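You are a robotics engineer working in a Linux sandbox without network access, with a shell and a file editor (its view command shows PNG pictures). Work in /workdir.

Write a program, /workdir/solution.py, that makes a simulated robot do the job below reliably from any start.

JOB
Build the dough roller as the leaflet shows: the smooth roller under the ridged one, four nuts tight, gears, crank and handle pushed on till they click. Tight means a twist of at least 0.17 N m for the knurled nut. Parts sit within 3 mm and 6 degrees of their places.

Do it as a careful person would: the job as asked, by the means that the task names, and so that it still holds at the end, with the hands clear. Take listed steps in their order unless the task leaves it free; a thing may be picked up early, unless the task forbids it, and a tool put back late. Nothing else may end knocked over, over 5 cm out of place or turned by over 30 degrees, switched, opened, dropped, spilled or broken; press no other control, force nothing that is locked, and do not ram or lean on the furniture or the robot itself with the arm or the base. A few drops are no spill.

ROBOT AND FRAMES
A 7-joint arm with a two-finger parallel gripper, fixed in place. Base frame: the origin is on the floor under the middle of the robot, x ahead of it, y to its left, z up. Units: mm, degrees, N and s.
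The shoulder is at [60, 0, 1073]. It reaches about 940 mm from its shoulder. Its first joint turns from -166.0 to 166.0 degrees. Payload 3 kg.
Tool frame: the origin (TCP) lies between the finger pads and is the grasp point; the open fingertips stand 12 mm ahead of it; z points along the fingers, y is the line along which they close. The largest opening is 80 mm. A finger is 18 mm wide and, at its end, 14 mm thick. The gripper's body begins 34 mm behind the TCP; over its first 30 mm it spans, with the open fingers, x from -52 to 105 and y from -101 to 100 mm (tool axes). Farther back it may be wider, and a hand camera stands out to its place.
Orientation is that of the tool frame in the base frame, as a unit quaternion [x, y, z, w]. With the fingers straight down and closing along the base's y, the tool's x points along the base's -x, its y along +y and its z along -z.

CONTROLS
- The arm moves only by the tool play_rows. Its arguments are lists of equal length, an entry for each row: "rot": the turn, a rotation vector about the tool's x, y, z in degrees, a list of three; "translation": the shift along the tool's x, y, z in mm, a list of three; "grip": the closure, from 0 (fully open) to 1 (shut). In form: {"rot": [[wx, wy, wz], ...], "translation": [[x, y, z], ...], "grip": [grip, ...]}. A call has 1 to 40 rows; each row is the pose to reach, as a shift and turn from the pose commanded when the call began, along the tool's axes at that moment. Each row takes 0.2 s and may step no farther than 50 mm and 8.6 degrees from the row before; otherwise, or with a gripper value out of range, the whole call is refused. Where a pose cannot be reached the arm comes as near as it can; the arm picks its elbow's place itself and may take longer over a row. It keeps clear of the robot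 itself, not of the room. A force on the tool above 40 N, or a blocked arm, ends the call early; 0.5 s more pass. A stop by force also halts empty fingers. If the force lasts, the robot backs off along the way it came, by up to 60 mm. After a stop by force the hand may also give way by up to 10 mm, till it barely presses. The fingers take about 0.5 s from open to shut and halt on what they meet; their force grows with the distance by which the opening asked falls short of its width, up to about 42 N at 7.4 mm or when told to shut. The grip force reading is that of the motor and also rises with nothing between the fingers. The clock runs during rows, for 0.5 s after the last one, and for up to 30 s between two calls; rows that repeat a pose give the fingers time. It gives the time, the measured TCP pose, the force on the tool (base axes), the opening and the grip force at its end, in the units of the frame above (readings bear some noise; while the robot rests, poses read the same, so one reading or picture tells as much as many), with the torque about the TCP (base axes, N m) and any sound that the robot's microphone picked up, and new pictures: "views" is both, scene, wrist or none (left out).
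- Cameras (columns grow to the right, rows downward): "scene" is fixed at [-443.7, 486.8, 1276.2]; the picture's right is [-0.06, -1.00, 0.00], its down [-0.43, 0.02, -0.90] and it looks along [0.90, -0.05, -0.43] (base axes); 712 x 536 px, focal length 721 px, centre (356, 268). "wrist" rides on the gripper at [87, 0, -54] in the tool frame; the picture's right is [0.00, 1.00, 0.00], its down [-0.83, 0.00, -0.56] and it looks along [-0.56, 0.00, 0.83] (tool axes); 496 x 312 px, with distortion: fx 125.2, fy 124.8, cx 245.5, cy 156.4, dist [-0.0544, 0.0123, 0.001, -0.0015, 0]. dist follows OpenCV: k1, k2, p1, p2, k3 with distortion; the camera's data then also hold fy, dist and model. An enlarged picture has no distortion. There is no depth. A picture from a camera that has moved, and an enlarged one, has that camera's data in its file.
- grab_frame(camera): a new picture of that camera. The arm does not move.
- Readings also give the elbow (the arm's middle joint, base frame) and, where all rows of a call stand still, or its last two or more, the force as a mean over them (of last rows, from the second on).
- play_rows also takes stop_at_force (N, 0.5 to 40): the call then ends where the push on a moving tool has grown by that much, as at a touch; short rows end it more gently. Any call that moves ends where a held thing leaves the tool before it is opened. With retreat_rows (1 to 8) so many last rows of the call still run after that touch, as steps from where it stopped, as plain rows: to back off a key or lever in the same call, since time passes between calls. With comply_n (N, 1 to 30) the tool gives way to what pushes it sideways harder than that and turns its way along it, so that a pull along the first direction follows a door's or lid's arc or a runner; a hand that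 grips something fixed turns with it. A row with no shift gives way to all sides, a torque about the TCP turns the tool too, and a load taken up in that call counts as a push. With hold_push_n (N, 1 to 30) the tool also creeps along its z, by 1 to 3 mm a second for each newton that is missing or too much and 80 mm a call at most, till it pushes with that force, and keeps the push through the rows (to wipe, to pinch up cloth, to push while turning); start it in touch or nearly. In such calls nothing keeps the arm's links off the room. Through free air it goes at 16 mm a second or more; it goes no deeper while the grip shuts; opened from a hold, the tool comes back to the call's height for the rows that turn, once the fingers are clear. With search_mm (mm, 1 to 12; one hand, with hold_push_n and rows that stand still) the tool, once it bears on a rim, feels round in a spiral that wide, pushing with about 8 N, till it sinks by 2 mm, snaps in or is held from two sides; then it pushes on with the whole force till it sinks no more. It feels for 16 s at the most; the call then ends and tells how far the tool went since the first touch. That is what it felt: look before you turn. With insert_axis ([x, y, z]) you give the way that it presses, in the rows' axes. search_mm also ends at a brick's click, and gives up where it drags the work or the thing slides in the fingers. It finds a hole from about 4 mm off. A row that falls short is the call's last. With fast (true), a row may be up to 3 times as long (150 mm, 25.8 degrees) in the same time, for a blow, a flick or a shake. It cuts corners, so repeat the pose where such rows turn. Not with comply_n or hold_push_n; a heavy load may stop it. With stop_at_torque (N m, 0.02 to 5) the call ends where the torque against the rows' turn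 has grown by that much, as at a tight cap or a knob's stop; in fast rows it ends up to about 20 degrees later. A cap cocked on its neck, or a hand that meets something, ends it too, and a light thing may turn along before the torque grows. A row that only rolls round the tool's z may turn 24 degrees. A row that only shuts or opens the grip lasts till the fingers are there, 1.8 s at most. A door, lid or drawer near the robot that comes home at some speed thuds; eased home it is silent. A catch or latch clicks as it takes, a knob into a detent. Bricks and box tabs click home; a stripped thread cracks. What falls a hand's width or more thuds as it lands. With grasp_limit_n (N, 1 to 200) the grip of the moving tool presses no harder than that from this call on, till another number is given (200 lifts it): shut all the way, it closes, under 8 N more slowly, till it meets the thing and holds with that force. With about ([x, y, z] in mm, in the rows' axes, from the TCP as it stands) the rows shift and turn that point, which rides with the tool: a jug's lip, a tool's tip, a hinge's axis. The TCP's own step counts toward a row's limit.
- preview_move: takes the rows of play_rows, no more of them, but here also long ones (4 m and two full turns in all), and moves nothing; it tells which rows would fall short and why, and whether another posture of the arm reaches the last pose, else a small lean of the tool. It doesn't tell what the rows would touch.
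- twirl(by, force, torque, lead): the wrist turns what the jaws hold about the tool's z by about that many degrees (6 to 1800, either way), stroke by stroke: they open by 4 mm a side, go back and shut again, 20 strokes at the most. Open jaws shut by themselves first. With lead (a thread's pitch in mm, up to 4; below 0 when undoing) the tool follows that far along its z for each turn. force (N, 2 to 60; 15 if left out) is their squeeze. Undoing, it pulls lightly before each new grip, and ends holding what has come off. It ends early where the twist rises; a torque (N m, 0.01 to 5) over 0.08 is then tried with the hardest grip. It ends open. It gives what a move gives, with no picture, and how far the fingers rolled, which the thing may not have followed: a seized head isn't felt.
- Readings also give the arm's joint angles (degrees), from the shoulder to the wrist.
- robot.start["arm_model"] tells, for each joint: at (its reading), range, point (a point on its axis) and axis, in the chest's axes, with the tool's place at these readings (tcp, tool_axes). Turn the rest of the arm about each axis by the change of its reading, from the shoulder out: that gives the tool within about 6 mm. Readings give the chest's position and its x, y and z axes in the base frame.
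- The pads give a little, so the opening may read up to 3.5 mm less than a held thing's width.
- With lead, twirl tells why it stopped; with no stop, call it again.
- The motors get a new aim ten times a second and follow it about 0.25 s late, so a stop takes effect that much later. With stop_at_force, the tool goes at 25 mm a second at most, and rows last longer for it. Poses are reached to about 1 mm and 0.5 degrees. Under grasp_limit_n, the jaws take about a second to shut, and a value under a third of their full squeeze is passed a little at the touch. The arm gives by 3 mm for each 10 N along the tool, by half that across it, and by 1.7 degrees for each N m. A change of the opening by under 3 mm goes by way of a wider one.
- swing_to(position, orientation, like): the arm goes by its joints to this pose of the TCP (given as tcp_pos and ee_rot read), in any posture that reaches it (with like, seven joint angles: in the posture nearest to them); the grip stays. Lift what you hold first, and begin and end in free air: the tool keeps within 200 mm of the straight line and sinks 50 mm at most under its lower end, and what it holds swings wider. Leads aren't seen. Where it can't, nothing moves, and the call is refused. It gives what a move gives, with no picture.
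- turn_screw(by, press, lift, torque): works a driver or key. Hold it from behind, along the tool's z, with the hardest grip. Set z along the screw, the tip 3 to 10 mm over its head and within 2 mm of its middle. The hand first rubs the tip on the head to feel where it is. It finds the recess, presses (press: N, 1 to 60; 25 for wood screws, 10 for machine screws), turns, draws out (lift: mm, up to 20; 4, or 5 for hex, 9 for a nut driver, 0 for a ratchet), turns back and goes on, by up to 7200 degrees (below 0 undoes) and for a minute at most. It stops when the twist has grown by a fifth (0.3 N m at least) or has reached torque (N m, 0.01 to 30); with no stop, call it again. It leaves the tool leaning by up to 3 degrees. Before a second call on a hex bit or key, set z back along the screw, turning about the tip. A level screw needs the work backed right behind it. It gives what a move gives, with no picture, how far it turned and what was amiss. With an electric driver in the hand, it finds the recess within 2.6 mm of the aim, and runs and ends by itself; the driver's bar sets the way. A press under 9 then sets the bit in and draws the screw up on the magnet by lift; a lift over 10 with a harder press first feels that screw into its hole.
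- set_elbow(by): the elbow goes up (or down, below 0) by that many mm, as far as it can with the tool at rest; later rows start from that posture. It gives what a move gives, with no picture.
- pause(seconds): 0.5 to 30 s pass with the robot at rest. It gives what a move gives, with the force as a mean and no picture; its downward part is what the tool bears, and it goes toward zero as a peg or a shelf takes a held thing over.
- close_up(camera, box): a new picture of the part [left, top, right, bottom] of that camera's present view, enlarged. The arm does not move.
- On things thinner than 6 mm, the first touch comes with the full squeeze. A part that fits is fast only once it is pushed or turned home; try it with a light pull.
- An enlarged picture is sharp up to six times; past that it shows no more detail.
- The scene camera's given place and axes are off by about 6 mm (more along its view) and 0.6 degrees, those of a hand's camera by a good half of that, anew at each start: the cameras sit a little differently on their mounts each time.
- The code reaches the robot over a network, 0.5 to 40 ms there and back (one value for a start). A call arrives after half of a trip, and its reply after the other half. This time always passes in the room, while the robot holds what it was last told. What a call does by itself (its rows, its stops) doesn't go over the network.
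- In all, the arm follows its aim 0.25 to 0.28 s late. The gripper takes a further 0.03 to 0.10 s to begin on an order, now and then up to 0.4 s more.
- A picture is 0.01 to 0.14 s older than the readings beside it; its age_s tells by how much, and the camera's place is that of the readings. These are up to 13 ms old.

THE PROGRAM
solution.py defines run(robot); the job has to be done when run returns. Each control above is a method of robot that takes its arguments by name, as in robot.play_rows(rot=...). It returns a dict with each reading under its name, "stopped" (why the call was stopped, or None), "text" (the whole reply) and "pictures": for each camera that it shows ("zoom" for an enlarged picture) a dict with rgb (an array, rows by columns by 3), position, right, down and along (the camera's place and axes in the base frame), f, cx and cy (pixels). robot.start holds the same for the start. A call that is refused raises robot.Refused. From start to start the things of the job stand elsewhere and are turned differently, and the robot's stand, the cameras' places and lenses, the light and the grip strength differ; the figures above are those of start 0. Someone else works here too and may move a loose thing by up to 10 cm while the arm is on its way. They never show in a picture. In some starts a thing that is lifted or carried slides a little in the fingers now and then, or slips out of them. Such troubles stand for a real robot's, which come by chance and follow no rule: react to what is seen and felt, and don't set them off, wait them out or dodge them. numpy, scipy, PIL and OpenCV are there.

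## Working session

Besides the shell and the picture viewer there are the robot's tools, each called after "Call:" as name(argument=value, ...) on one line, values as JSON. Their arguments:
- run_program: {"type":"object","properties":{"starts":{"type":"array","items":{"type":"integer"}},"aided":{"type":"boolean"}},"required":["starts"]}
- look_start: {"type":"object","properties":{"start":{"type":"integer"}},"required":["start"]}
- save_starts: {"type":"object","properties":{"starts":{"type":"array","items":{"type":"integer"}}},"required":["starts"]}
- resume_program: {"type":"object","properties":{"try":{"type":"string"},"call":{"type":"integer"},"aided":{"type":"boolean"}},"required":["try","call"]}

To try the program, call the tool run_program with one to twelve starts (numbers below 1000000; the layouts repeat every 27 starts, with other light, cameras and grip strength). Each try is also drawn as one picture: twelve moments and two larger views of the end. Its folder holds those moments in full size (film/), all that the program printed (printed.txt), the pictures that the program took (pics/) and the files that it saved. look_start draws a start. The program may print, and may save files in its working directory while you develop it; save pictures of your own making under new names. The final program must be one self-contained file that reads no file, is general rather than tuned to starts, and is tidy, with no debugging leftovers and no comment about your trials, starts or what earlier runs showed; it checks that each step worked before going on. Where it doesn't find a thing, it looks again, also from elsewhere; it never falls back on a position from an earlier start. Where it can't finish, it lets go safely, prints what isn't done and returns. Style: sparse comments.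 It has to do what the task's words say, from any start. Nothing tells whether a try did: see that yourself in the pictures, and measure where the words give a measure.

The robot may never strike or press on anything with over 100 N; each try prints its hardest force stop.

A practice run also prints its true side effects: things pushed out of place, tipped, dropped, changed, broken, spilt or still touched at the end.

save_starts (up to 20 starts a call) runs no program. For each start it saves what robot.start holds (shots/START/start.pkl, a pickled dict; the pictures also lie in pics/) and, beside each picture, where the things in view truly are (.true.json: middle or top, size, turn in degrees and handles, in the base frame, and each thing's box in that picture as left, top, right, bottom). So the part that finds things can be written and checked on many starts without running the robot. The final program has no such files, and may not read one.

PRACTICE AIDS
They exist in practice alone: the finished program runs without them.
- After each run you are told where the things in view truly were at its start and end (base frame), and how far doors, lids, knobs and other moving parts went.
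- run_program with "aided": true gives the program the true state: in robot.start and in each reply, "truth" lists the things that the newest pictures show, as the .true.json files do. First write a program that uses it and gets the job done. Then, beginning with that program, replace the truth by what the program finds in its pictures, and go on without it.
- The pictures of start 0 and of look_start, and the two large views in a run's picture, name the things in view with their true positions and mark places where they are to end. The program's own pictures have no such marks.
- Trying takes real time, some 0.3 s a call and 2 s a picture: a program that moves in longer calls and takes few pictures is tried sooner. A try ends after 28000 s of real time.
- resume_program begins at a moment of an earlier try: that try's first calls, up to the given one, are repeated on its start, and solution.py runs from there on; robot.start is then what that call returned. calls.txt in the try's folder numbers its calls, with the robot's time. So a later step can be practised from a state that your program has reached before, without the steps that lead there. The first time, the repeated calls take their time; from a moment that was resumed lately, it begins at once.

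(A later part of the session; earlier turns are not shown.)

```bash
cd /workdir/dev; ./N 015_start14; echo; ./N 015_start9
```

```text
[61 133 311] TROUBLE the outlet ramp is not where it was
[232 432 871] TROUBLE the smooth roller was not found
[272 505 957] TROUBLE the smooth roller was not found
[312 569 1045] TROUBLE the smooth roller was not found
[352 638 1129] TROUBLE the smooth roller was not found
[392 706 1212] TROUBLE the smooth roller was not found
[590 1061 1749] STEP knurled nut
[606 1085 1785] nut at 0 [0.05 -0.39 12.71] [-0.56 0. -0.3] [-1.16 0.86 7.2] TOUCH
[607 1104 1855] twirl [-3.23 -6.45 12.02] [-0.64 -1.18 0.06] 13.70 -49.80 roll: 60.0 | strokes: 1 | stopped: the grip shut on nothing
[608 1104 1856] nut seen 0.27 [-75.2 -28.69 154.11] [4.71 6.23 -13.14]
[609 1124 1909] twirl [-5.52 2.39 10.68] [0.07 -0.24 1.3] 0.10 -50.00 heard: thud | roll: 180.0 | strokes: 2 | stopped: the grip shut on nothing
[610 1124 1911] nut seen 0.43 [-75.26 -28.65 158.59] [6.94 -2.57 -7.31]
[611 1127 1919] twirl [-5.52 2.39 10.68] [-0.1 -0.23 -0.03] 0.10 -50.00 roll: 0.0 | strokes: 0 | stopped: the jaws are shut, and hold nothing
[612 1127 1920] nut seen 0.41 [-75.26 -28.65 158.69] [6.94 -2.58 -7.21]
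[613 1129 1927] twirl [-5.52 2.39 10.68] [0.06 -0.04 -0.06] 0.10 -50.00 roll: 0.0 | strokes: 0 | stopped: the jaws are shut, and hold nothing
[614 1129 1929] nut seen 0.42 [-75.26 -28.65 158.72] [6.94 -2.57 -7.19]
[615 1131 1936] twirl [-5.52 2.39 10.68] [0.13 0.25 0.05] 0.10 -50.00 roll: 0.0 | strokes: 0 | stopped: the jaws are shut, and hold nothing
[616 1131 1937] nut seen 0.42 [-75.27 -28.66 158.74] [6.93 -2.58 -7.17]
[626 1158 1971] placed knurled nut 0.31 76 0.00 [2.04 0.9 0.34] [0.23 0.36 -0.] [-73.62 -28.89 148.34]
[626 1158 1971] TROUBLE the knurled nut did not stay in its place
[644 1185 2006] nut at 0 [-0.46 0.81 12.14] [-0.57 0.01 1.1] [-0.36 0.81 8.6] TOUCH
[645 1205 2045] twirl [0.33 0.86 9.25] [0.13 0.01 0.74] 0.00 -51.80 heard: thud | roll: 90.0 | strokes: 2 | stopped: the grip shut on nothing
[646 1205 2046] nut seen 0.48 [-74.73 -28.92 157.31] [0.55 -0.97 -8.82]
[647 1207 2057] twirl [0.33 0.86 9.25] [0.11 0.03 0.94] 0.00 -51.80 roll: 0.0 | strokes: 0 | stopped: the jaws are shut, and hold nothing
[648 1207 2058] nut seen 0.47 [-74.72 -28.91 157.24] [0.56 -0.96 -8.89]
[649 1210 2068] twirl [0.33 0.86 9.25] [0.02 0.01 0.86] 0.00 -51.80 roll: 0.0 | strokes: 0 | stopped: the jaws are shut, and hold nothing
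[650 1210 2069] nut seen 0.48 [-74.72 -28.91 157.28] [0.56 -0.96 -8.85]
[651 1212 2078] twirl [0.33 0.86 9.25] [0.25 0.14 0.69] 0.00 -51.80 roll: 0.0 | strokes: 0 | stopped: the jaws are shut, and hold nothing
[652 1212 2079] nut seen 0.48 [-74.72 -28.91 157.31] [0.56 -0.96 -8.83]
[653 1214 2087] twirl [0.33 0.86 9.25] [-0.09 0.24 0.74] 0.00 -51.80 roll: 0.0 | strokes: 0 | stopped: the jaws are shut, and hold nothing
[654 1214 2088] nut seen 0.47 [-74.72 -28.91 157.25] [0.56 -0.96 -8.88]
[664 1229 2105] placed knurled nut 0.32 76 0.00 [2.01 0.9 0.28] [0.17 0.21 -0.] [-73.49 -28.56 148.28]
[664 1229 2105] TROUBLE the knurled nut did not stay in its place
[684 1262 2149] TROUBLE the knurled nut did not go into its place
[705 1310 2217] TROUBLE the knurled nut did not go into its place
[717 1330 2243] TROUBLE something lies where the knurled nut was to be set down
[723 1341 2257] TROUBLE the knurled nut did not go into its place
[723 1341 2257] GIVEN UP the knurled nut did not go into its place
[723 1341 2257] STEP knurled nut
[738 1362 2282] nut at 0 [-0.64 0.17 12.19] [-0.14 -0.71 -0.4] [-0.85 0.71 7.82] TOUCH
[739 1381 2318] twirl [-1.06 -0.12 9.79] [0.17 0.12 1.2] 0.20 -87.50 heard: thud | roll: 60.0 | strokes: 1 | stopped: the grip shut on nothing
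[740 1381 2319] nut seen 0.42 [-74.89 25.27 167.44] [1.84 0.75 1.74]
[741 1383 2325] twirl [-1.13 -0.05 9.79] [-0.04 0.1 -0.07] 0.20 -87.50 roll: 0.0 | strokes: 0 | stopped: the jaws are shut, and hold nothing
[742 1383 2326] nut seen 0.50 [-74.88 25.24 167.79] [1.91 0.65 2.09]
[743 1385 2331] twirl [-1.13 -0.05 9.79] [-0.09 0.14 0.14] 0.20 -87.50 roll: 0.0 | strokes: 0 | stopped: the jaws are shut, and hold nothing
[744 1385 2332] nut seen 0.52 [-74.88 25.24 167.77] [1.91 0.64 2.07]
[745 1388 2339] twirl [-1.13 -0.05 9.79] [-0.13 -0.05 -0.21] 0.20 -87.50 roll: 0.0 | strokes: 0 | stopped: the jaws are shut, and hold nothing
[746 1388 2340] nut seen 0.53 [-74.88 25.24 167.78] [1.92 0.65 2.08]
[747 1390 2345] twirl [-1.13 -0.05 9.79] [-0.08 -0.11 -0.11] 0.20 -87.50 roll: 0.0 | strokes: 0 | stopped: the jaws are shut, and hold nothing
[748 1390 2346] nut seen 0.47 [-74.89 25.26 167.6] [1.91 0.67 1.9]
[757 1414 2373] placed knurled nut 0.31 76 0.00 [2.1 0.08 -0.02] [-0.08 0.37 -0.] [-73.17 24.18 147.98]
[757 1414 2373] TROUBLE the knurled nut did not stay in its place
[788 1498 2482] TROUBLE the knurled nut did not go into its place
[800 1517 2520] TROUBLE the knurled nut did not go into its place
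[820 1564 2625] TROUBLE something lies where the knurled nut was to be set down
[827 1574 2651] nut at 0 [-0.25 0.6 12.03] [-0.07 -0.64 0.1] [-0.65 0.82 8.86] TOUCH
[828 1592 2687] twirl [-0.59 0.38 9.43] [-0.02 -0.13 0.31] 0.00 -87.00 heard: thud | roll: 60.0 | strokes: 1 | stopped: the grip shut on nothing
[829 1592 2688] nut seen 0.47 [-74.53 25.1 162.44] [1.49 0.01 -4.06]
[830 1595 2690] twirl [-0.59 0.38 9.43] [0.26 0.05 -0.08] 0.00 -87.00 roll: 0.0 | strokes: 0 | stopped: the jaws are shut, and hold nothing
[831 1595 2692] nut seen 0.45 [-74.53 25.1 162.39] [1.49 0.01 -4.11]
[832 1597 2694] twirl [-0.59 0.38 9.43] [0.11 -0.01 0.01] 0.00 -87.00 roll: 0.0 | strokes: 0 | stopped: the jaws are shut, and hold nothing
[833 1597 2695] nut seen 0.46 [-74.49 25.11 159.91] [1.52 0.02 -6.59]
[834 1600 2698] twirl [-0.59 0.38 9.43] [0.05 -0.09 -0.12] 0.00 -87.00 roll: 0.0 | strokes: 0 | stopped: the jaws are shut, and hold nothing
[835 1600 2700] nut seen 0.48 [-74.49 25.11 159.71] [1.53 0.02 -6.79]
[836 1602 2702] twirl [-0.59 0.38 9.43] [-0.18 -0.04 -0.15] 0.00 -87.00 roll: 0.0 | strokes: 0 | stopped: the jaws are shut, and hold nothing
[837 1602 2703] nut seen 0.46 [-74.49 25.11 159.7] [1.53 0.01 -6.8]
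[846 1625 2736] placed knurled nut 0.34 59 0.00 [1.09 -4.25 -3.04] [0.38 0.05 0.] [-74.34 19.94 144.96]
[846 1625 2736] TROUBLE the knurled nut did not stay in its place
[849 1628 2745] TROUBLE the knurled nut cannot be grasped as it seems to lie
[849 1628 2745] GIVEN UP the knurled nut cannot be grasped as it seems to lie
[849 1628 2745] STEP knurled nut
[852 1634 2755] TROUBLE the knurled nut cannot be grasped as it seems to lie
[855 1640 2765] TROUBLE the knurled nut cannot be grasped as it seems to lie
[858 1644 2775] TROUBLE the knurled nut cannot be grasped as it seems to lie
[861 1649 2784] TROUBLE the knurled nut cannot be grasped as it seems to lie
[864 1655 2794] TROUBLE the knurled nut cannot be grasped as it seems to lie
[867 1659 2803] TROUBLE the knurled nut cannot be grasped as it seems to lie
[867 1659 2803] GIVEN UP the knurled nut cannot be grasped as it seems to lie
[867 1659 2803] STEP knurled nut
[870 1663 2810] TROUBLE the knurled nut cannot be grasped as it seems to lie
[873 1667 2819] TROUBLE the knurled nut cannot be grasped as it seems to lie
[876 1671 2828] TROUBLE the knurled nut cannot be grasped as it seems to lie
[879 1676 2836] TROUBLE the knurled nut cannot be grasped as it seems to lie
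[882 1680 2845] TROUBLE the knurled nut cannot be grasped as it seems to lie
[885 1685 2853] TROUBLE the knurled nut cannot be grasped as it seems to lie
[885 1685 2853] GIVEN UP the knurled nut cannot be grasped as it seems to lie
[952 1825 3343] TROUBLE the roller crank is not where it was

[41 85 241] TROUBLE the outlet ramp is not where it was
[283 505 951] STEP knurled nut
[296 526 979] TROUBLE the knurled nut did not go into its place
[309 548 1010] TROUBLE the knurled nut did not go into its place
[325 576 1043] TROUBLE the knurled nut did not go into its place
[337 595 1067] TROUBLE the knurled nut did not go into its place
[352 616 1096] nut at 0 [0.27 -0.13 12.48] [0.07 -0.35 -0.4] [-2.18 -0.71 8.55] TOUCH
[353 637 1137] twirl [-0.31 -0.85 9.58] [-0.11 -0.01 -0.03] 0.00 -71.10 heard: thud, thud | roll: 180.0 | strokes: 2 | stopped: the grip shut on nothing
[354 637 1138] nut seen 0.52 [-74.61 -27.39 155.94] [-1.97 0.71 -10.2]
[355 639 1140] twirl [-0.31 -0.85 9.58] [-0.15 0.01 -0.28] 0.00 -71.10 roll: 0.0 | strokes: 0 | stopped: the jaws are shut, and hold nothing
[356 639 1141] nut seen 0.53 [-74.61 -27.39 155.93] [-1.97 0.71 -10.2]
[357 641 1142] twirl [-0.31 -0.85 9.58] [-0.08 -0.08 0.16] 0.00 -71.10 roll: 0.0 | strokes: 0 | stopped: the jaws are shut, and hold nothing
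[358 641 1143] nut seen 0.51 [-74.61 -27.39 155.98] [-1.97 0.71 -10.15]
[359 644 1145] twirl [-0.31 -0.85 9.58] [-0.16 -0.01 -0.11] 0.00 -71.10 roll: 0.0 | strokes: 0 | stopped: the jaws are shut, and hold nothing
[360 644 1145] nut seen 0.54 [-74.61 -27.39 155.92] [-1.97 0.71 -10.22]
[361 646 1147] twirl [-0.31 -0.85 9.58] [0.01 -0.18 -0.04] 0.00 -71.10 roll: 0.0 | strokes: 0 | stopped: the jaws are shut, and hold nothing
[362 646 1148] nut seen 0.51 [-74.61 -27.39 155.95] [-1.97 0.71 -10.19]
[366 649 1152] placed knurled nut 0.31 64 0.00 [1.36 0.91 -0.8] [-0.27 0.03 -0.] [-73.64 -26.09 147.2]
[366 649 1152] TROUBLE the knurled nut did not stay in its place
[383 679 1192] TROUBLE the knurled nut did not go into its place
[383 679 1192] GIVEN UP the knurled nut did not go into its place
[383 679 1192] STEP knurled nut
[397 704 1230] TROUBLE the knurled nut did not go into its place
[412 726 1266] nut at 0 [0.2 0.22 12.13] [-0.5 -0.64 0.] [-1.56 0.01 6.85] TOUCH
[413 746 1340] twirl [-2.57 -6.36 11.05] [-0.23 -0.33 0.17] 13.70 -68.40 roll: 90.0 | strokes: 2 | stopped: the grip shut on nothing
[414 746 1341] nut seen 0.25 [-75.34 25.94 166.84] [2.88 7.87 0.88]
[415 766 1411] twirl [-3.77 -6.15 11.06] [-0.11 0.01 -0.05] 0.00 -68.20 roll: 180.0 | strokes: 2 | stopped: the grip shut on nothing
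[416 766 1412] nut seen 0.29 [-75.35 25.95 166.61] [4.08 7.67 0.65]
[417 768 1414] twirl [-3.77 -6.15 11.06] [0.11 -0.01 -0.03] 0.00 -68.20 roll: 0.0 | strokes: 0 | stopped: the jaws are shut, and hold nothing
[418 768 1415] nut seen 0.28 [-75.35 25.95 166.6] [4.08 7.67 0.64]
[419 771 1417] twirl [-3.84 -6.22 11.06] [0.05 -0.05 -0.07] 0.00 -68.20 roll: 0.0 | strokes: 0 | stopped: the jaws are shut, and hold nothing
[420 771 1418] nut seen 0.25 [-75.34 25.96 166.78] [4.16 7.75 0.82]
[421 773 1420] twirl [-3.77 -6.15 11.06] [-0.1 0.11 0.01] 0.00 -68.20 roll: 0.0 | strokes: 0 | stopped: the jaws are shut, and hold nothing
[422 773 1421] nut seen 0.28 [-75.35 25.95 166.58] [4.08 7.67 0.62]
[426 776 1427] placed knurled nut 0.23 62 0.00 [1.33 -0.66 -1.2] [-0.02 0.09 -0.] [-73.67 26.34 146.8]
[426 776 1427] TROUBLE the knurled nut did not stay in its place
[438 799 1449] TROUBLE the knurled nut slipped out
[455 825 1489] nut at 0 [-0. -0.41 12.43] [-0.14 0.28 -0.7] [-1.68 0.25 8.98] TOUCH
[456 845 1567] twirl [-1.77 -6.42 13.25] [-0.25 -1.24 0.29] 13.80 -67.30 heard: thud | roll: 90.0 | strokes: 2 | stopped: the grip shut on nothing
[457 845 1568] nut seen 0.30 [-75.18 26.26 169.98] [2.33 8.04 -0.27]
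[458 866 1627] twirl [-5.87 -0.91 10.85] [-0.1 0.13 -0.18] 0.00 -65.80 heard: thud | roll: 180.0 | strokes: 2 | stopped: the grip shut on nothing
[459 866 1628] nut seen 0.29 [-75.03 26.24 157.46] [6.59 2.5 -10.4]
[460 868 1629] twirl [-5.87 -0.91 10.85] [0.06 0.04 0.05] 0.00 -65.80 roll: 0.0 | strokes: 0 | stopped: the jaws are shut, and hold nothing
[461 868 1630] nut seen 0.29 [-75.03 26.22 157.46] [6.59 2.49 -10.39]
[462 870 1632] twirl [-5.87 -0.91 10.85] [-0.13 0.08 0.23] 0.00 -65.80 roll: 0.0 | strokes: 0 | stopped: the jaws are shut, and hold nothing
[463 870 1633] nut seen 0.33 [-75.02 26.25 157.21] [6.6 2.51 -10.64]
[464 873 1634] twirl [-5.87 -0.91 10.85] [0.04 -0.34 -0.2] 0.00 -65.80 roll: 0.0 | strokes: 0 | stopped: the jaws are shut, and hold nothing
[465 873 1635] nut seen 0.29 [-75.03 26.22 157.47] [6.58 2.48 -10.38]
[469 876 1641] placed knurled nut 0.16 75 0.00 [1.42 2.74 -0.3] [-0.44 0.01 0.] [-73.58 29.74 147.7]
[469 876 1641] TROUBLE the knurled nut did not stay in its place
[503 962 1773] nut at 0 [0.66 0.56 12.12] [0.57 -0.28 0.7] [-1.45 -0.31 7.75] TOUCH
[504 989 1843] twirl [-0.27 2.75 10.42] [-0.17 -0.13 -0.04] 34.90 -1.30 roll: 360.0 | strokes: 4
[505 989 1844] nut seen 0.89 [-74.99 26.38 153.51] [0.05 -1.24 -12.62]
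[506 1049 1985] twirl [-0.7 2.6 7.92] [-0.02 0.06 -0.] 34.90 107.50 roll: 1010.0 | strokes: 7
[507 1049 1987] nut seen 0.88 [-75.02 26.66 149.7] [0.45 -0.82 -13.93]
[508 1122 2171] twirl [-0.85 2.59 4.42] [0.17 0.59 0.11] 34.10 99.80 roll: 1070.0 | strokes: 7
[509 1122 2173] nut seen 0.88 [-75. 26.82 147.23] [0.62 -0.64 -12.9]
[510 1171 2260] twirl [-0.21 2.8 4.52] [-0.09 -0.15 0.14] 36.20 -128.50 roll: 295.0 | strokes: 6 | stopped: TORQUE
[511 1171 2261] nut seen 0.91 [-75.49 26.57 146.94] [-0.51 -1.11 -13.29]
[512 1240 2389] twirl [-0.99 2.87 4.42] [0.08 0.06 0.08] 34.30 107.10 roll: 971.0 | strokes: 7
[513 1240 2390] nut seen 0.79 [-74.88 26.97 147.41] [0.88 -0.78 -12.72]
[517 1243 2394] placed knurled nut 0.86 72 0.81 [-0.41 0.14 -0.97] [-0.25 0.72 0.] [-75.41 27.14 147.03]
[517 1243 2394] STEP knurled nut
[532 1292 2456] nut at 1 [-0.04 0.34 12.76] [-0.28 0.14 -0.5] [-1.82 0.2 8.8] TOUCH
[533 1296 2466] nut searched [1.14 0.68 5.46] [0.45 -0.35 3.26] went: [1.2, -0.6, -7.1] | SANK
[534 1321 2534] twirl [2.91 1.31 5.15] [-0.03 -0.06 0.02] 34.80 59.70 roll: 360.0 | strokes: 3
[535 1321 2536] nut seen 0.85 [73.99 -27.16 152.92] [-1.07 -0.81 -8.67]
[536 1390 2715] twirl [2.27 1.38 2.15] [-0.06 0.16 -0.31] 34.80 98.10 roll: 1120.0 | strokes: 7
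[537 1390 2717] nut seen 0.82 [74.3 -26.8 149.64] [-0.11 -0.52 -8.95]
[538 1453 2896] twirl [2.97 1.23 1.25] [-0.28 0. 0.25] 34.40 19.30 roll: 678.0 | strokes: 7 | stopped: TORQUE
[539 1453 2898] nut seen 0.84 [74.22 -27.49 147.91] [-0.9 -1.06 -9.78]
[543 1457 2903] placed knurled nut 0.97 69 0.88 [-0.15 -0.21 -0.91] [-0.74 0.59 -0.] [74.85 -27.21 147.09]
[543 1457 2903] STEP knurled nut
[543 1457 2903] TROUBLE the knurled nut cannot be grasped as it seems to lie
[546 1459 2908] TROUBLE the knurled nut cannot be grasped as it seems to lie
[549 1462 2912] TROUBLE the knurled nut cannot be grasped as it seems to lie
[552 1464 2916] TROUBLE the knurled nut cannot be grasped as it seems to lie
[558 1472 2928] TROUBLE the knurled nut is not where it was
[561 1477 2934] TROUBLE the knurled nut cannot be grasped as it seems to lie
[561 1477 2934] GIVEN UP the knurled nut cannot be grasped as it seems to lie
```

```bash
cd /workdir/dev; grep -c crack /workdir/runs/015*/texts.txt; W=170 ./L 015_start7 | grep -nE "STEP|TROUBLE|GIVEN|relocate" | head -40 | cut -c1-120
```

```text
/workdir/runs/015_start0/texts.txt:0
/workdir/runs/015_start1/texts.txt:0
/workdir/runs/015_start14/texts.txt:0
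/workdir/runs/015_start7/texts.txt:0
/workdir/runs/015_start8/texts.txt:0
/workdir/runs/015_start9/texts.txt:0
35:[35 44 196] STEP outlet ramp
63:[70 132 333] STEP feed block
84:[92 167 390] STEP tall block
105:[114 218 497] STEP tall block
125:[134 255 566] STEP smooth roller
145:[156 285 615] STEP middle block
156:[167 309 646] TROUBLE the middle block slipped out
183:[197 364 777] STEP middle block
202:[218 399 827] TROUBLE the middle block does not sit in its place
241:[261 486 1058] relocate 0.75 2239 [-0.13 -1. 0.07] 0.00
260:[284 538 1175] TROUBLE the middle block did not go into its place
302:[329 630 1421] relocate 0.76 2238 [0.03 -0.88 0.28] 0.03
320:[351 680 1546] TROUBLE the middle block did not go into its place
358:[393 771 1794] relocate 0.76 2235 [0.27 -0.73 0.17] 0.02
374:[411 817 1908] TROUBLE the middle block slipped out
415:[457 920 2150] relocate 0.76 2237 [0.05 -0.69 0.17] 0.06
434:[480 973 2265] TROUBLE the middle block did not go into its place
474:[524 1079 2537] relocate 0.75 2237 [0.17 -0.81 0.17] 0.13
497:[550 1133 2700] TROUBLE the middle block did not go into its place
498:[550 1133 2700] GIVEN UP the middle block did not go into its place
499:[550 1133 2700] STEP ridged roller
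510:[561 1159 2734] TROUBLE the ridged roller slipped out
531:[582 1187 2792] STEP cap block
550:[603 1218 2855] STEP cap block
588:[644 1297 3051] STEP guard plate
607:[666 1334 3155] STEP knurled nut
634:[695 1652 3942] STEP knurled nut
658:[722 1847 4401] STEP knurled nut
681:[749 1926 4522] TROUBLE the knurled nut slipped out
710:[782 2198 5036] STEP knurled nut
732:[810 2268 5120] TROUBLE the knurled nut did not go into its place
743:[823 2292 5156] TROUBLE the knurled nut did not go into its place
771:[854 2522 5822] STEP gear
786:[871 2564 5898] relocate 0.77 3089 [0.4 -0.69 -0.05] -0.23
811:[899 2665 6233] TROUBLE the gear slipped out
848:[941 2766 6532] relocate 0.75 3088 [0.09 -0.78 0.14] -0.31
860:[957 2804 6637] TROUBLE the gear did not go into its place
864:[959 2819 6661] TROUBLE the gear is not where it was
878:[977 2870 6731] TROUBLE something lies where the gear was to be set down
883:[984 2890 6760] TROUBLE the gear did not go into its place
```

```bash
cd /workdir/dev; W=190 ./L 015_start7 | sed -n '125,245p' | grep -v "\] go "
```

```text
[134 255 566] STEP smooth roller
[134 255 567] plan smooth roller True 40.00 [0. 0. 3.] c0.0 tilt0 lean(+0.0 +0.0) spin-180 z25 op55 sh0 | c6.3 tilt0 lean(+0.0 +0.0) spin-180 z74 op46 sh36 |
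[136 259 570] elbow (3.49 0.47) [-2.9 1.8 42. 154.4 -2.9 23.8 -93.5] [39.76 1.59 -0.05 154.54 -0.29 23.77 -95.06]
[138 260 576] look smooth roller 0.86 0.91 moved [0.25 1.28 -0.07] [-0. 0.06 0.08]
[138 260 576] twin smooth roller 2.05 1.00
[138 260 576] plan smooth roller True 40.00 [0. 0. 3.] c0.0 tilt0 lean(+0.0 +0.0) spin-180 z25 op55 sh0 | c6.3 tilt0 lean(+0.0 +0.0) spin-180 z74 op46 sh36 |
[141 268 582] at grasp [-0.55 0.26 -0.09] [-0.29 -0.16 -0.06] None
[142 269 586] gripped 39.40 40.00 [1.37 -1.94 0.34]
[144 271 591] hold smooth roller 0.91 [-0.09 0.26 -0.62 -0.03 0.05 0.08] [0.11 0.18 0.37 1. 0.34 0.15]
[144 271 591] fit c6.3 tilt1 lean(+0.0 +0.0) spin-180 z73 op45 sh38 |
[146 276 598] elbow (2.01 0.29) [-1.7 15.1 42.1 120.9 -13.9 48.2 -86.3] [39.32 11.35 -0.03 121.14 -0.16 46.86 -95.64]
[148 277 601] hold smooth roller 0.86 [-0.79 -0.25 0.27 0.02 0.13 -0.11] [0.11 0.19 0.4 1. 0.37 0.17]
[149 277 603] base now 0.80 298 [0.66 -1.27 -0.09 -0.01] [0.05 0.12 0.18 0.09]
[151 280 607] before [-0.51 0.19 42.64] 0.28 None
[152 282 609] at [1.4 0.11 37.04] 0.35 [0.06 -0.13 -4.06] 
[153 283 611] released 45.20 [-0.12 -0.11 -0.72] 
[155 285 613] base now 0.61 612 [0.64 0.09 -0.25 0.14] [0.05 0.1 0.2 0.08]
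[156 285 615] placed smooth roller 0.75 197 0.91 [-1.06 0.68 -0.38] [0. 1.57 -0.2] [-1.06 0.68 70.62]
[156 285 615] STEP middle block
[156 285 619] plan middle block True 74.00 [9. 0. 13.] c0.7 tilt30 lean(+0.1 -0.5) spin100 z22 op80 sh0 | c1.3 tilt30 lean(+0.5 -0.0) spin180 z105 op80 sh0 |
[158 293 625] elbow (0.95 0.36) [57.2 29. 35.8 100.4 1.7 79.3 37.7] [85.67 24.86 2.78 99.52 15.05 81.46 28.13]
[160 295 628] look middle block 0.99 0.91 moved [0.92 2.06 0.27] [-0.11 -0.02 0.48]
[160 295 629] plan middle block True 74.00 [9. 0. 13.] c0.5 tilt30 lean(+0.1 -0.5) spin100 z22 op80 sh0 | c1.3 tilt30 lean(+0.5 -0.0) spin180 z105 op80 sh0 |
[162 300 633] at grasp [-0.21 0.46 -0.11] [-0.23 0.27 -0.21] None
[163 302 634] gripped 73.70 74.00 [0.1 0.3 0.07]
[165 303 638] hold middle block 0.97 [0.45 0.25 -1.02 0.01 -0.19 -0.] [0.2 0.08 0.16 0.24 0.22 0.25]
[165 303 638] fit c1.3 tilt30 lean(+0.5 +0.0) spin180 z104 op80 sh0 |
[167 309 646] TROUBLE the middle block slipped out
[169 312 649] elbow (1.62 0.24) [37.1 10.3 30.4 115.9 -6.3 55.3 4.3] [66.32 9.17 -0.02 115.9 -0.09 54.86 -0.35]
[171 312 652] found middle block 1.38 [-418.02 -85.65 7.88] [1. -0. -0.]
[171 312 655] plan middle block True 74.00 [5. 0. 18.] c1.3 tilt45 lean(+0.5 +0.5) spin-140 z39 op80 sh0 | c1.2 tilt45 lean(+0.7 -0.0) spin180 z110 op80 sh0 |
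[173 321 661] elbow (1.88 0.10) [41.3 23.6 20.8 114.2 -74.2 50.4 -60.7] [72.59 22.31 -13.84 115.67 -62.8 40.42 -64.71]
[175 323 663] look middle block 0.98 0.91 moved [-1.2 0.31 -0.36] [-0.02 0.03 -0.03]
[175 323 664] plan middle block True 74.00 [5. 0. 18.] c1.0 tilt45 lean(+0.5 +0.4) spin-141 z39 op80 sh0 | c1.2 tilt45 lean(+0.7 -0.0) spin180 z110 op80 sh0 |
[177 328 668] at grasp [1.06 0.35 0.58] [0.1 -0.08 -0.02] None
[178 329 672] gripped 73.30 74.00 [-0.13 -0.06 0.05]
[180 331 677] hold middle block 0.98 [-0.19 0.05 -0.54 -0.06 -0.45 0.1] [0.34 0.1 0.22 0.41 2.15 0.65]
[180 331 677] fit c1.2 tilt45 lean(+0.7 +0.0) spin-180 z110 op79 sh0 |
[183 336 684] hold middle block 0.99 [0.19 0.01 0.22 0.1 -0.06 0.] [0.32 0.1 0.2 0.4 2.1 0.64]
[184 336 685] base now 0.70 233 [-0.39 -0.54 -0.01 -0.13] [0.28 0.25 0.37 0.24]
[186 339 689] before [-0.79 -0.06 87.13] 0.35 None
[187 341 694] at [-0.09 0.2 70.03] 0.27 [-0.78 -0.64 0.6] TOUCH
[188 342 698] remedy 1 [-0.31 0.13 69.93] [0.14 -0.57 -0.8]
[189 347 717] at [-1.48 1.74 18.93] 1.47 [-0.37 -0.25 2.09] the tool went since the first touch: [0.1, 1.8, -51.1] | stopped in row 3: it sank and bears again, or is held from two sides; the
[190 348 722] remedy 2 [-1.55 1.67 18.93] [0. -0.85 1.9]
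[191 352 737] at [-1.41 1.67 18.83] 1.70 [0.84 -1.82 5.12] 
[192 353 741] remedy 3 [-1.48 1.74 18.93] [-0.21 0.35 0.2]
[193 361 772] at [-1.57 1.22 0.03] 0.87 [0.98 0.18 5.43] the tool went since the first touch: [0.1, -0.1, -18.7] | stopped in row 3: it sank and bears again, or is held from two sides; the c
[194 362 774] released 79.60 [-0.15 0.02 0.14] 
[196 364 777] base now 0.72 380 [-0.69 -0.09 0.03 -0.13] [0.15 0.17 0.36 0.17]
[197 364 777] placed middle block 0.92 83 0.77 [-1.42 0.63 0.73] [-0.28 -0.31 -0.4] [-76.42 0.63 92.73]
[197 364 777] STEP middle block
[197 364 779] plan middle block True 74.00 [9. 0. -18.] c3.1 tilt45 lean(+0.4 -0.6) spin120 z17 op80 sh0 | c4.7 tilt45 lean(-0.7 +0.0) spin180 z74 op80 sh20 |
[200 371 785] look middle block 0.95 0.81 moved [-0.55 2.17 0.25] [0.01 0.01 0.09]
[200 371 785] plan middle block True 74.00 [9. 0. -18.] c2.8 tilt45 lean(+0.4 -0.6) spin120 z17 op80 sh0 | c4.7 tilt45 lean(-0.7 +0.0) spin180 z74 op80 sh20 |
[202 376 788] at grasp [-0.46 -0.95 -0.59] [-0.11 -0.16 -0.1] None
[203 377 792] gripped 73.50 74.00 [0.02 0.08 0.2]
[205 379 796] hold middle block 0.87 [0.36 -0.07 0.01 -0.1 0.24 0.06] [0.35 0.25 0.33 0.47 0.79 0.62]
[205 379 796] fit c4.8 tilt45 lean(-0.7 +0.0) spin180 z74 op80 sh20 |
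[207 386 806] elbow (3.35 0.42) [-7.2 27.5 30. 103.8 29. 73.9 -126.5] [13.03 24.13 6.94 103.37 38.28 78.04 -132.03]
[209 387 809] hold middle block 0.94 [1.5 0.39 0.38 -0.04 0.03 -0.26] [0.37 0.27 0.33 0.49 0.74 0.64]
[210 387 810] base now 0.81 909 [1.65 0.16 -0.42 0.] [0.28 0.14 0.26 0.16]
[212 390 814] before [-0.35 -0.06 86.94] 0.24 None
[213 393 817] at [-0.66 -0.1 63.54] 0.47 [0.08 0.21 -1.05] 
[214 395 821] at [-0.41 0.4 20.24] 0.47 [0.25 -0. -1.58] 
[215 397 823] released 80.00 [-0.08 -0.07 -0.04] 
[217 399 825] base now 0.71 754 [1.09 0.16 -0.38 0.1] [0.3 0.18 0.28 0.18]
[218 399 827] placed middle block 0.96 150 0.91 [1.28 0.2 8.79] [1.95 -1.84 -0.09] [76.28 0.2 100.79]
[218 399 827] TROUBLE the middle block does not sit in its place
[218 399 829] plan middle block True 74.00 [9. 0. 0.] c0.9 tilt28 lean(-0.5 +0.0) spin-180 z101 op80 sh0 | c1.2 tilt30 lean(-0.5 +0.0) spin180 z92 op80 sh0 |
[220 403 832] look middle block 0.97 0.91 moved [-0.27 0.04 0.61] [0.1 0.08 -0.08]
[220 403 833] plan middle block True 74.00 [9. 0. 0.] c1.0 tilt28 lean(-0.5 +0.0) spin-180 z102 op80 sh0 | c1.2 tilt30 lean(-0.5 +0.0) spin180 z92 op80 sh0 |
[222 408 837] at grasp [-0.46 -0.09 0.76] [-0.3 0.08 -0.28] None
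[223 410 841] gripped 73.80 74.00 [-0.04 0.12 0.06]
[225 413 850] hold middle block 1.00 [-0.89 0.05 -0.16 -0.7 0.03 0.15] [0.31 0.21 0.17 0.3 2.06 0.55]
[225 413 850] fit c1.2 tilt30 lean(-0.5 +0.0) spin180 z92 op80 sh0 |
[227 414 853] hold middle block 1.00 [0.17 0.22 -0.01 -0.11 0.24 0.03] [0.31 0.2 0.2 0.29 2.03 0.56]
[228 414 854] base now 0.72 595 [1.34 0.33 -0.16 0.02] [0.22 0.11 0.29 0.19]
[230 417 858] before [-0.9 -0.57 86.92] 0.22 None
[231 419 862] at [0.35 0.1 63.12] 0.39 [-2.49 0.21 -1.33] 
[232 422 873] at [0.31 0.3 10.12] 0.41 [-1.13 -0.28 -0.3] TOUCH
[233 423 877] remedy 1 [0.23 0.23 10.22] [-0.71 -0.42 0.8]
[234 428 895] at [0.23 -0.9 10.12] 0.43 [-1.34 -1.64 6.41] the tool went since the first touch: [-0.9, -0.8, 0.0] | stopped in row 3: it sank and bears again, or is held from two sides; the 
[235 429 899] remedy 2 [0.23 -0.34 10.12] [-0.56 -0.28 1.6]
[236 433 915] at [0.38 -0.48 10.02] 1.09 [-1.71 0.02 5.01] 
[237 434 919] remedy 3 [-0.05 0.09 10.22] [-0.42 -0.42 2.3]
[238 439 937] at [-0.12 -0.55 10.12] 1.12 [-0.86 -0.66 6.38] the tool went since the first touch: [-0.6, -0.5, 0.0] | stopped in row 3: it sank and bears again, or is held from two sides; th
[239 440 940] remedy 4 [-0.12 -0.27 10.12] [-0.49 -0.07 1.7]
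[240 444 949] fit c1.2 tilt30 lean(-0.5 +0.0) spin180 z92 op80 sh0 |
[242 446 951] hold middle block 1.00 [0.02 -0.2 0.2 0.17 -0.15 -0.17] [0.31 0.21 0.2 0.3 2.16 0.57]
[243 446 952] base now 0.74 593 [1.3 0.34 -0.17 0.11] [0.22 0.11 0.29 0.18]
[245 449 956] before [0.41 -0.04 87.44] 0.18 None
[246 451 959] at [-0.11 -0.01 63.74] 0.18 [-0.04 -0.09 -1.26] 
[247 454 965] at [-0.3 0.76 10.24] 0.23 [0.21 -0.78 1.] TOUCH
[248 455 969] remedy 1 [-0.16 0.76 10.24] [-0.78 -0.35 1.7]
[249 460 988] at [-0.16 -0.65 10.15] 1.19 [-0.95 -0.96 6.36] the tool went since the first touch: [-0.8, -0.7, 0.0] | stopped in row 3: it sank and bears again, or is held from two sides; th
[250 460 993] remedy 2 [-0.23 -0.16 10.14] [-0.92 0.21 1.]
[251 465 1009] at [-0.09 0.69 10.14] 1.58 [-0.75 -1.46 5.42] 
[252 466 1012] remedy 3 [-0.09 0.55 10.24] [-0.49 -1.48 1.7]
[253 470 1029] at [-0.8 -0.3 10.35] 1.20 [-0.84 -0.73 6.26] the tool went since the first touch: [-0.9, -0.5, 0.2] | stopped in row 3: it sank and bears again, or is held from two sides; the
[254 471 1033] remedy 4 [-0.58 0.19 10.14] [0.5 -0.07 1.3]
[259 485 1056] elbow (5.43 0.46) [22.5 -8.7 45.3 142.3 3.3 34.8 20.7] [68.46 -7.12 -0.97 142.65 -6.95 35.34 27.84]
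[261 486 1058] relocate 0.75 2239 [-0.13 -1. 0.07] 0.00
[261 486 1058] fit c1.5 tilt30 lean(-0.5 +0.0) spin180 z92 op80 sh0 |
[264 492 1067] hold middle block 1.00 [0.35 0.01 -0.02 0.04 -0. 0.07] [0.32 0.21 0.2 0.3 2.17 0.56]
[265 492 1068] base now 0.75 593 [1.43 1.27 -0.26 0.28] [0.22 0.11 0.28 0.18]
```

```bash
cd /workdir/dev; cat vv.py | head -30; python vv.py 3 0.5 015_start7 156 197 218 220 228 260; python - <<'E'
from PIL import Image
print(Image.open('/workdir/pics/a.jpg').size)
E
```

```text
import sys
from lib import *
SH={'BASE':BASE,'EASEL':EASEL,**{k.name:k.shape for k in KINDS},**{k.name+'/c':k.cradle for k in KINDS}}
def vload(run,n):
    d=pickle.load(open(f'/workdir/runs/{run}/v{n:04d}.pkl','rb')); d['view']=unplain(d['view'])
    d['view'].blockers+=[(SH[a],P,g) for a,P,g in d['blockers']]
    return d['view'],d['T']
if __name__=='__main__':
    ims=[];labs=[];run=None;raw=False
    for a in sys.argv[3:]:
        if 'start' in a: run=a; continue
        raw=a.endswith('r'); n=int(a.rstrip('r'))
        ims.append(cv2.resize(np.ascontiguousarray(vload(run,n)[0].rgb),None,fx=2,fy=2,interpolation=cv2.INTER_CUBIC) if raw else cv2.imread(f'/workdir/runs/{run}/v{n:04d}.jpg')[...,::-1]); labs.append(run[-2:]+':'+a)
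    sheet(ims,int(sys.argv[1]),float(sys.argv[2]),labels=labs)
(1700, 1785)[ WARN:0@0.848] global loadsave.cpp:275 findDecoder imread_('/workdir/runs/015_start7/v0260.jpg'): can't open/read file: check file path/integrity
Traceback (most recent call last):
  File "/workdir/dev/vv.py", line 13, in <module>
    ims.append(cv2.resize(np.ascontiguousarray(vload(run,n)[0].rgb),None,fx=2,fy=2,interpolation=cv2.INTER_CUBIC) if raw else cv2.imread(f'/workdir/runs/{run}/v{n:04d}.jpg')[...,::-1]); labs.append(run[-2:]+':'+a)
                                                                                                                              ~~~~~~~~~~~~~~~~~~~~~~~~~~~~~~~~~~~~~~~~~~~~~~~^^^^^^^^^^
TypeError: 'NoneType' object is not subscriptable
```

View /workdir/pics/a.jpg

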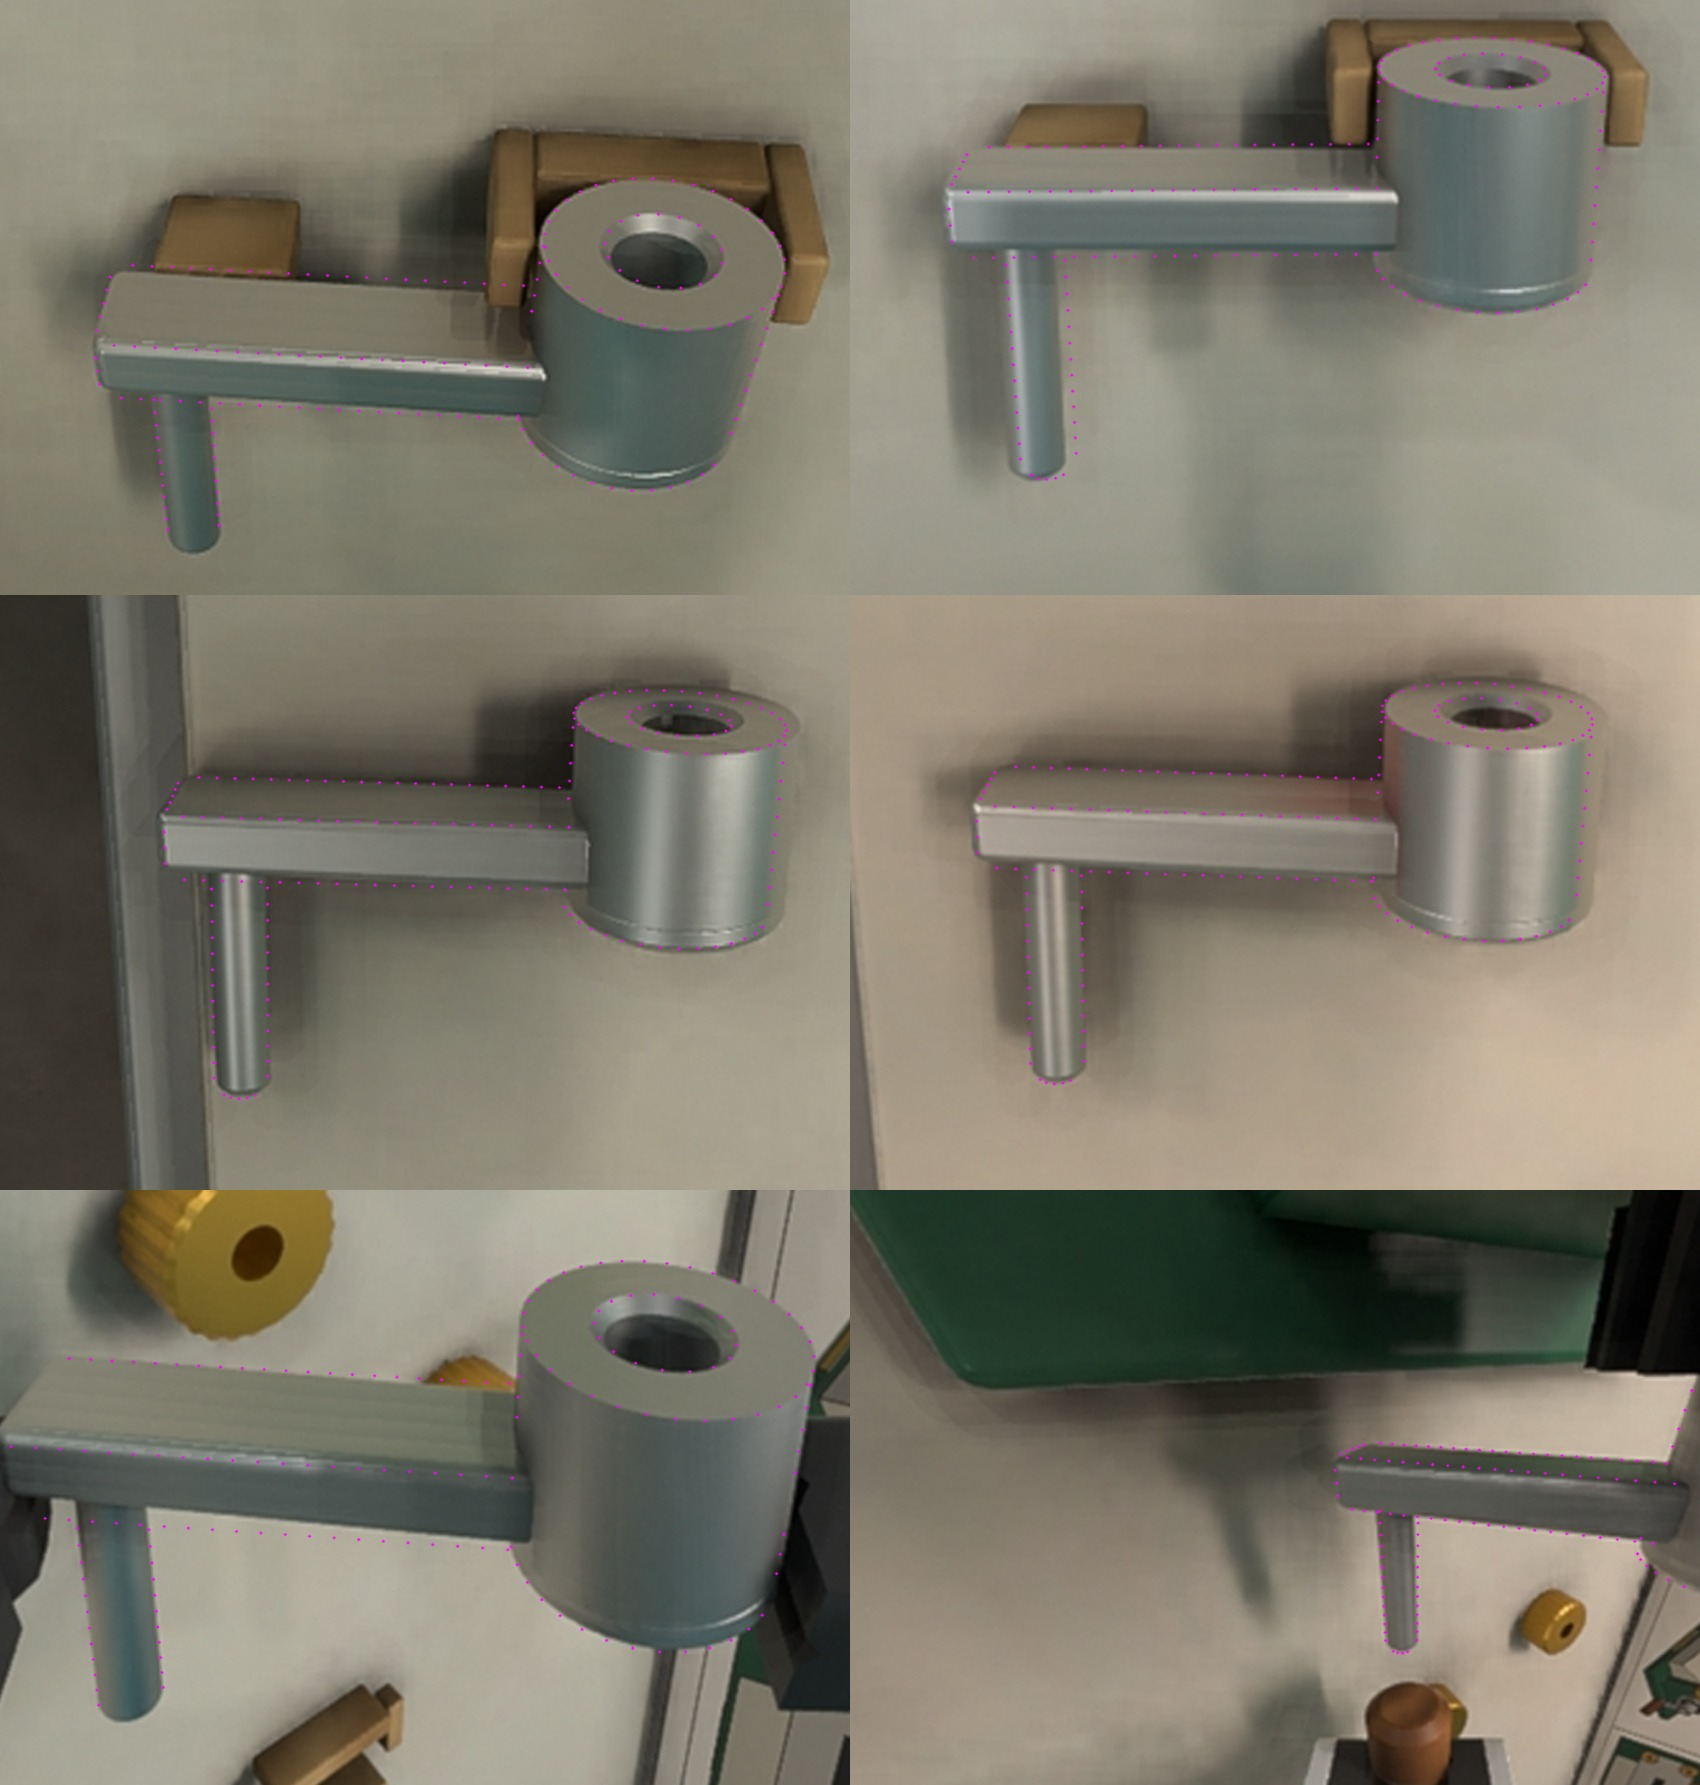

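```bash
cd /workdir/dev; python vv.py 3 0.45 015_start7 156 196r 217r 218 220r 228r
```

```text
(no output)
```

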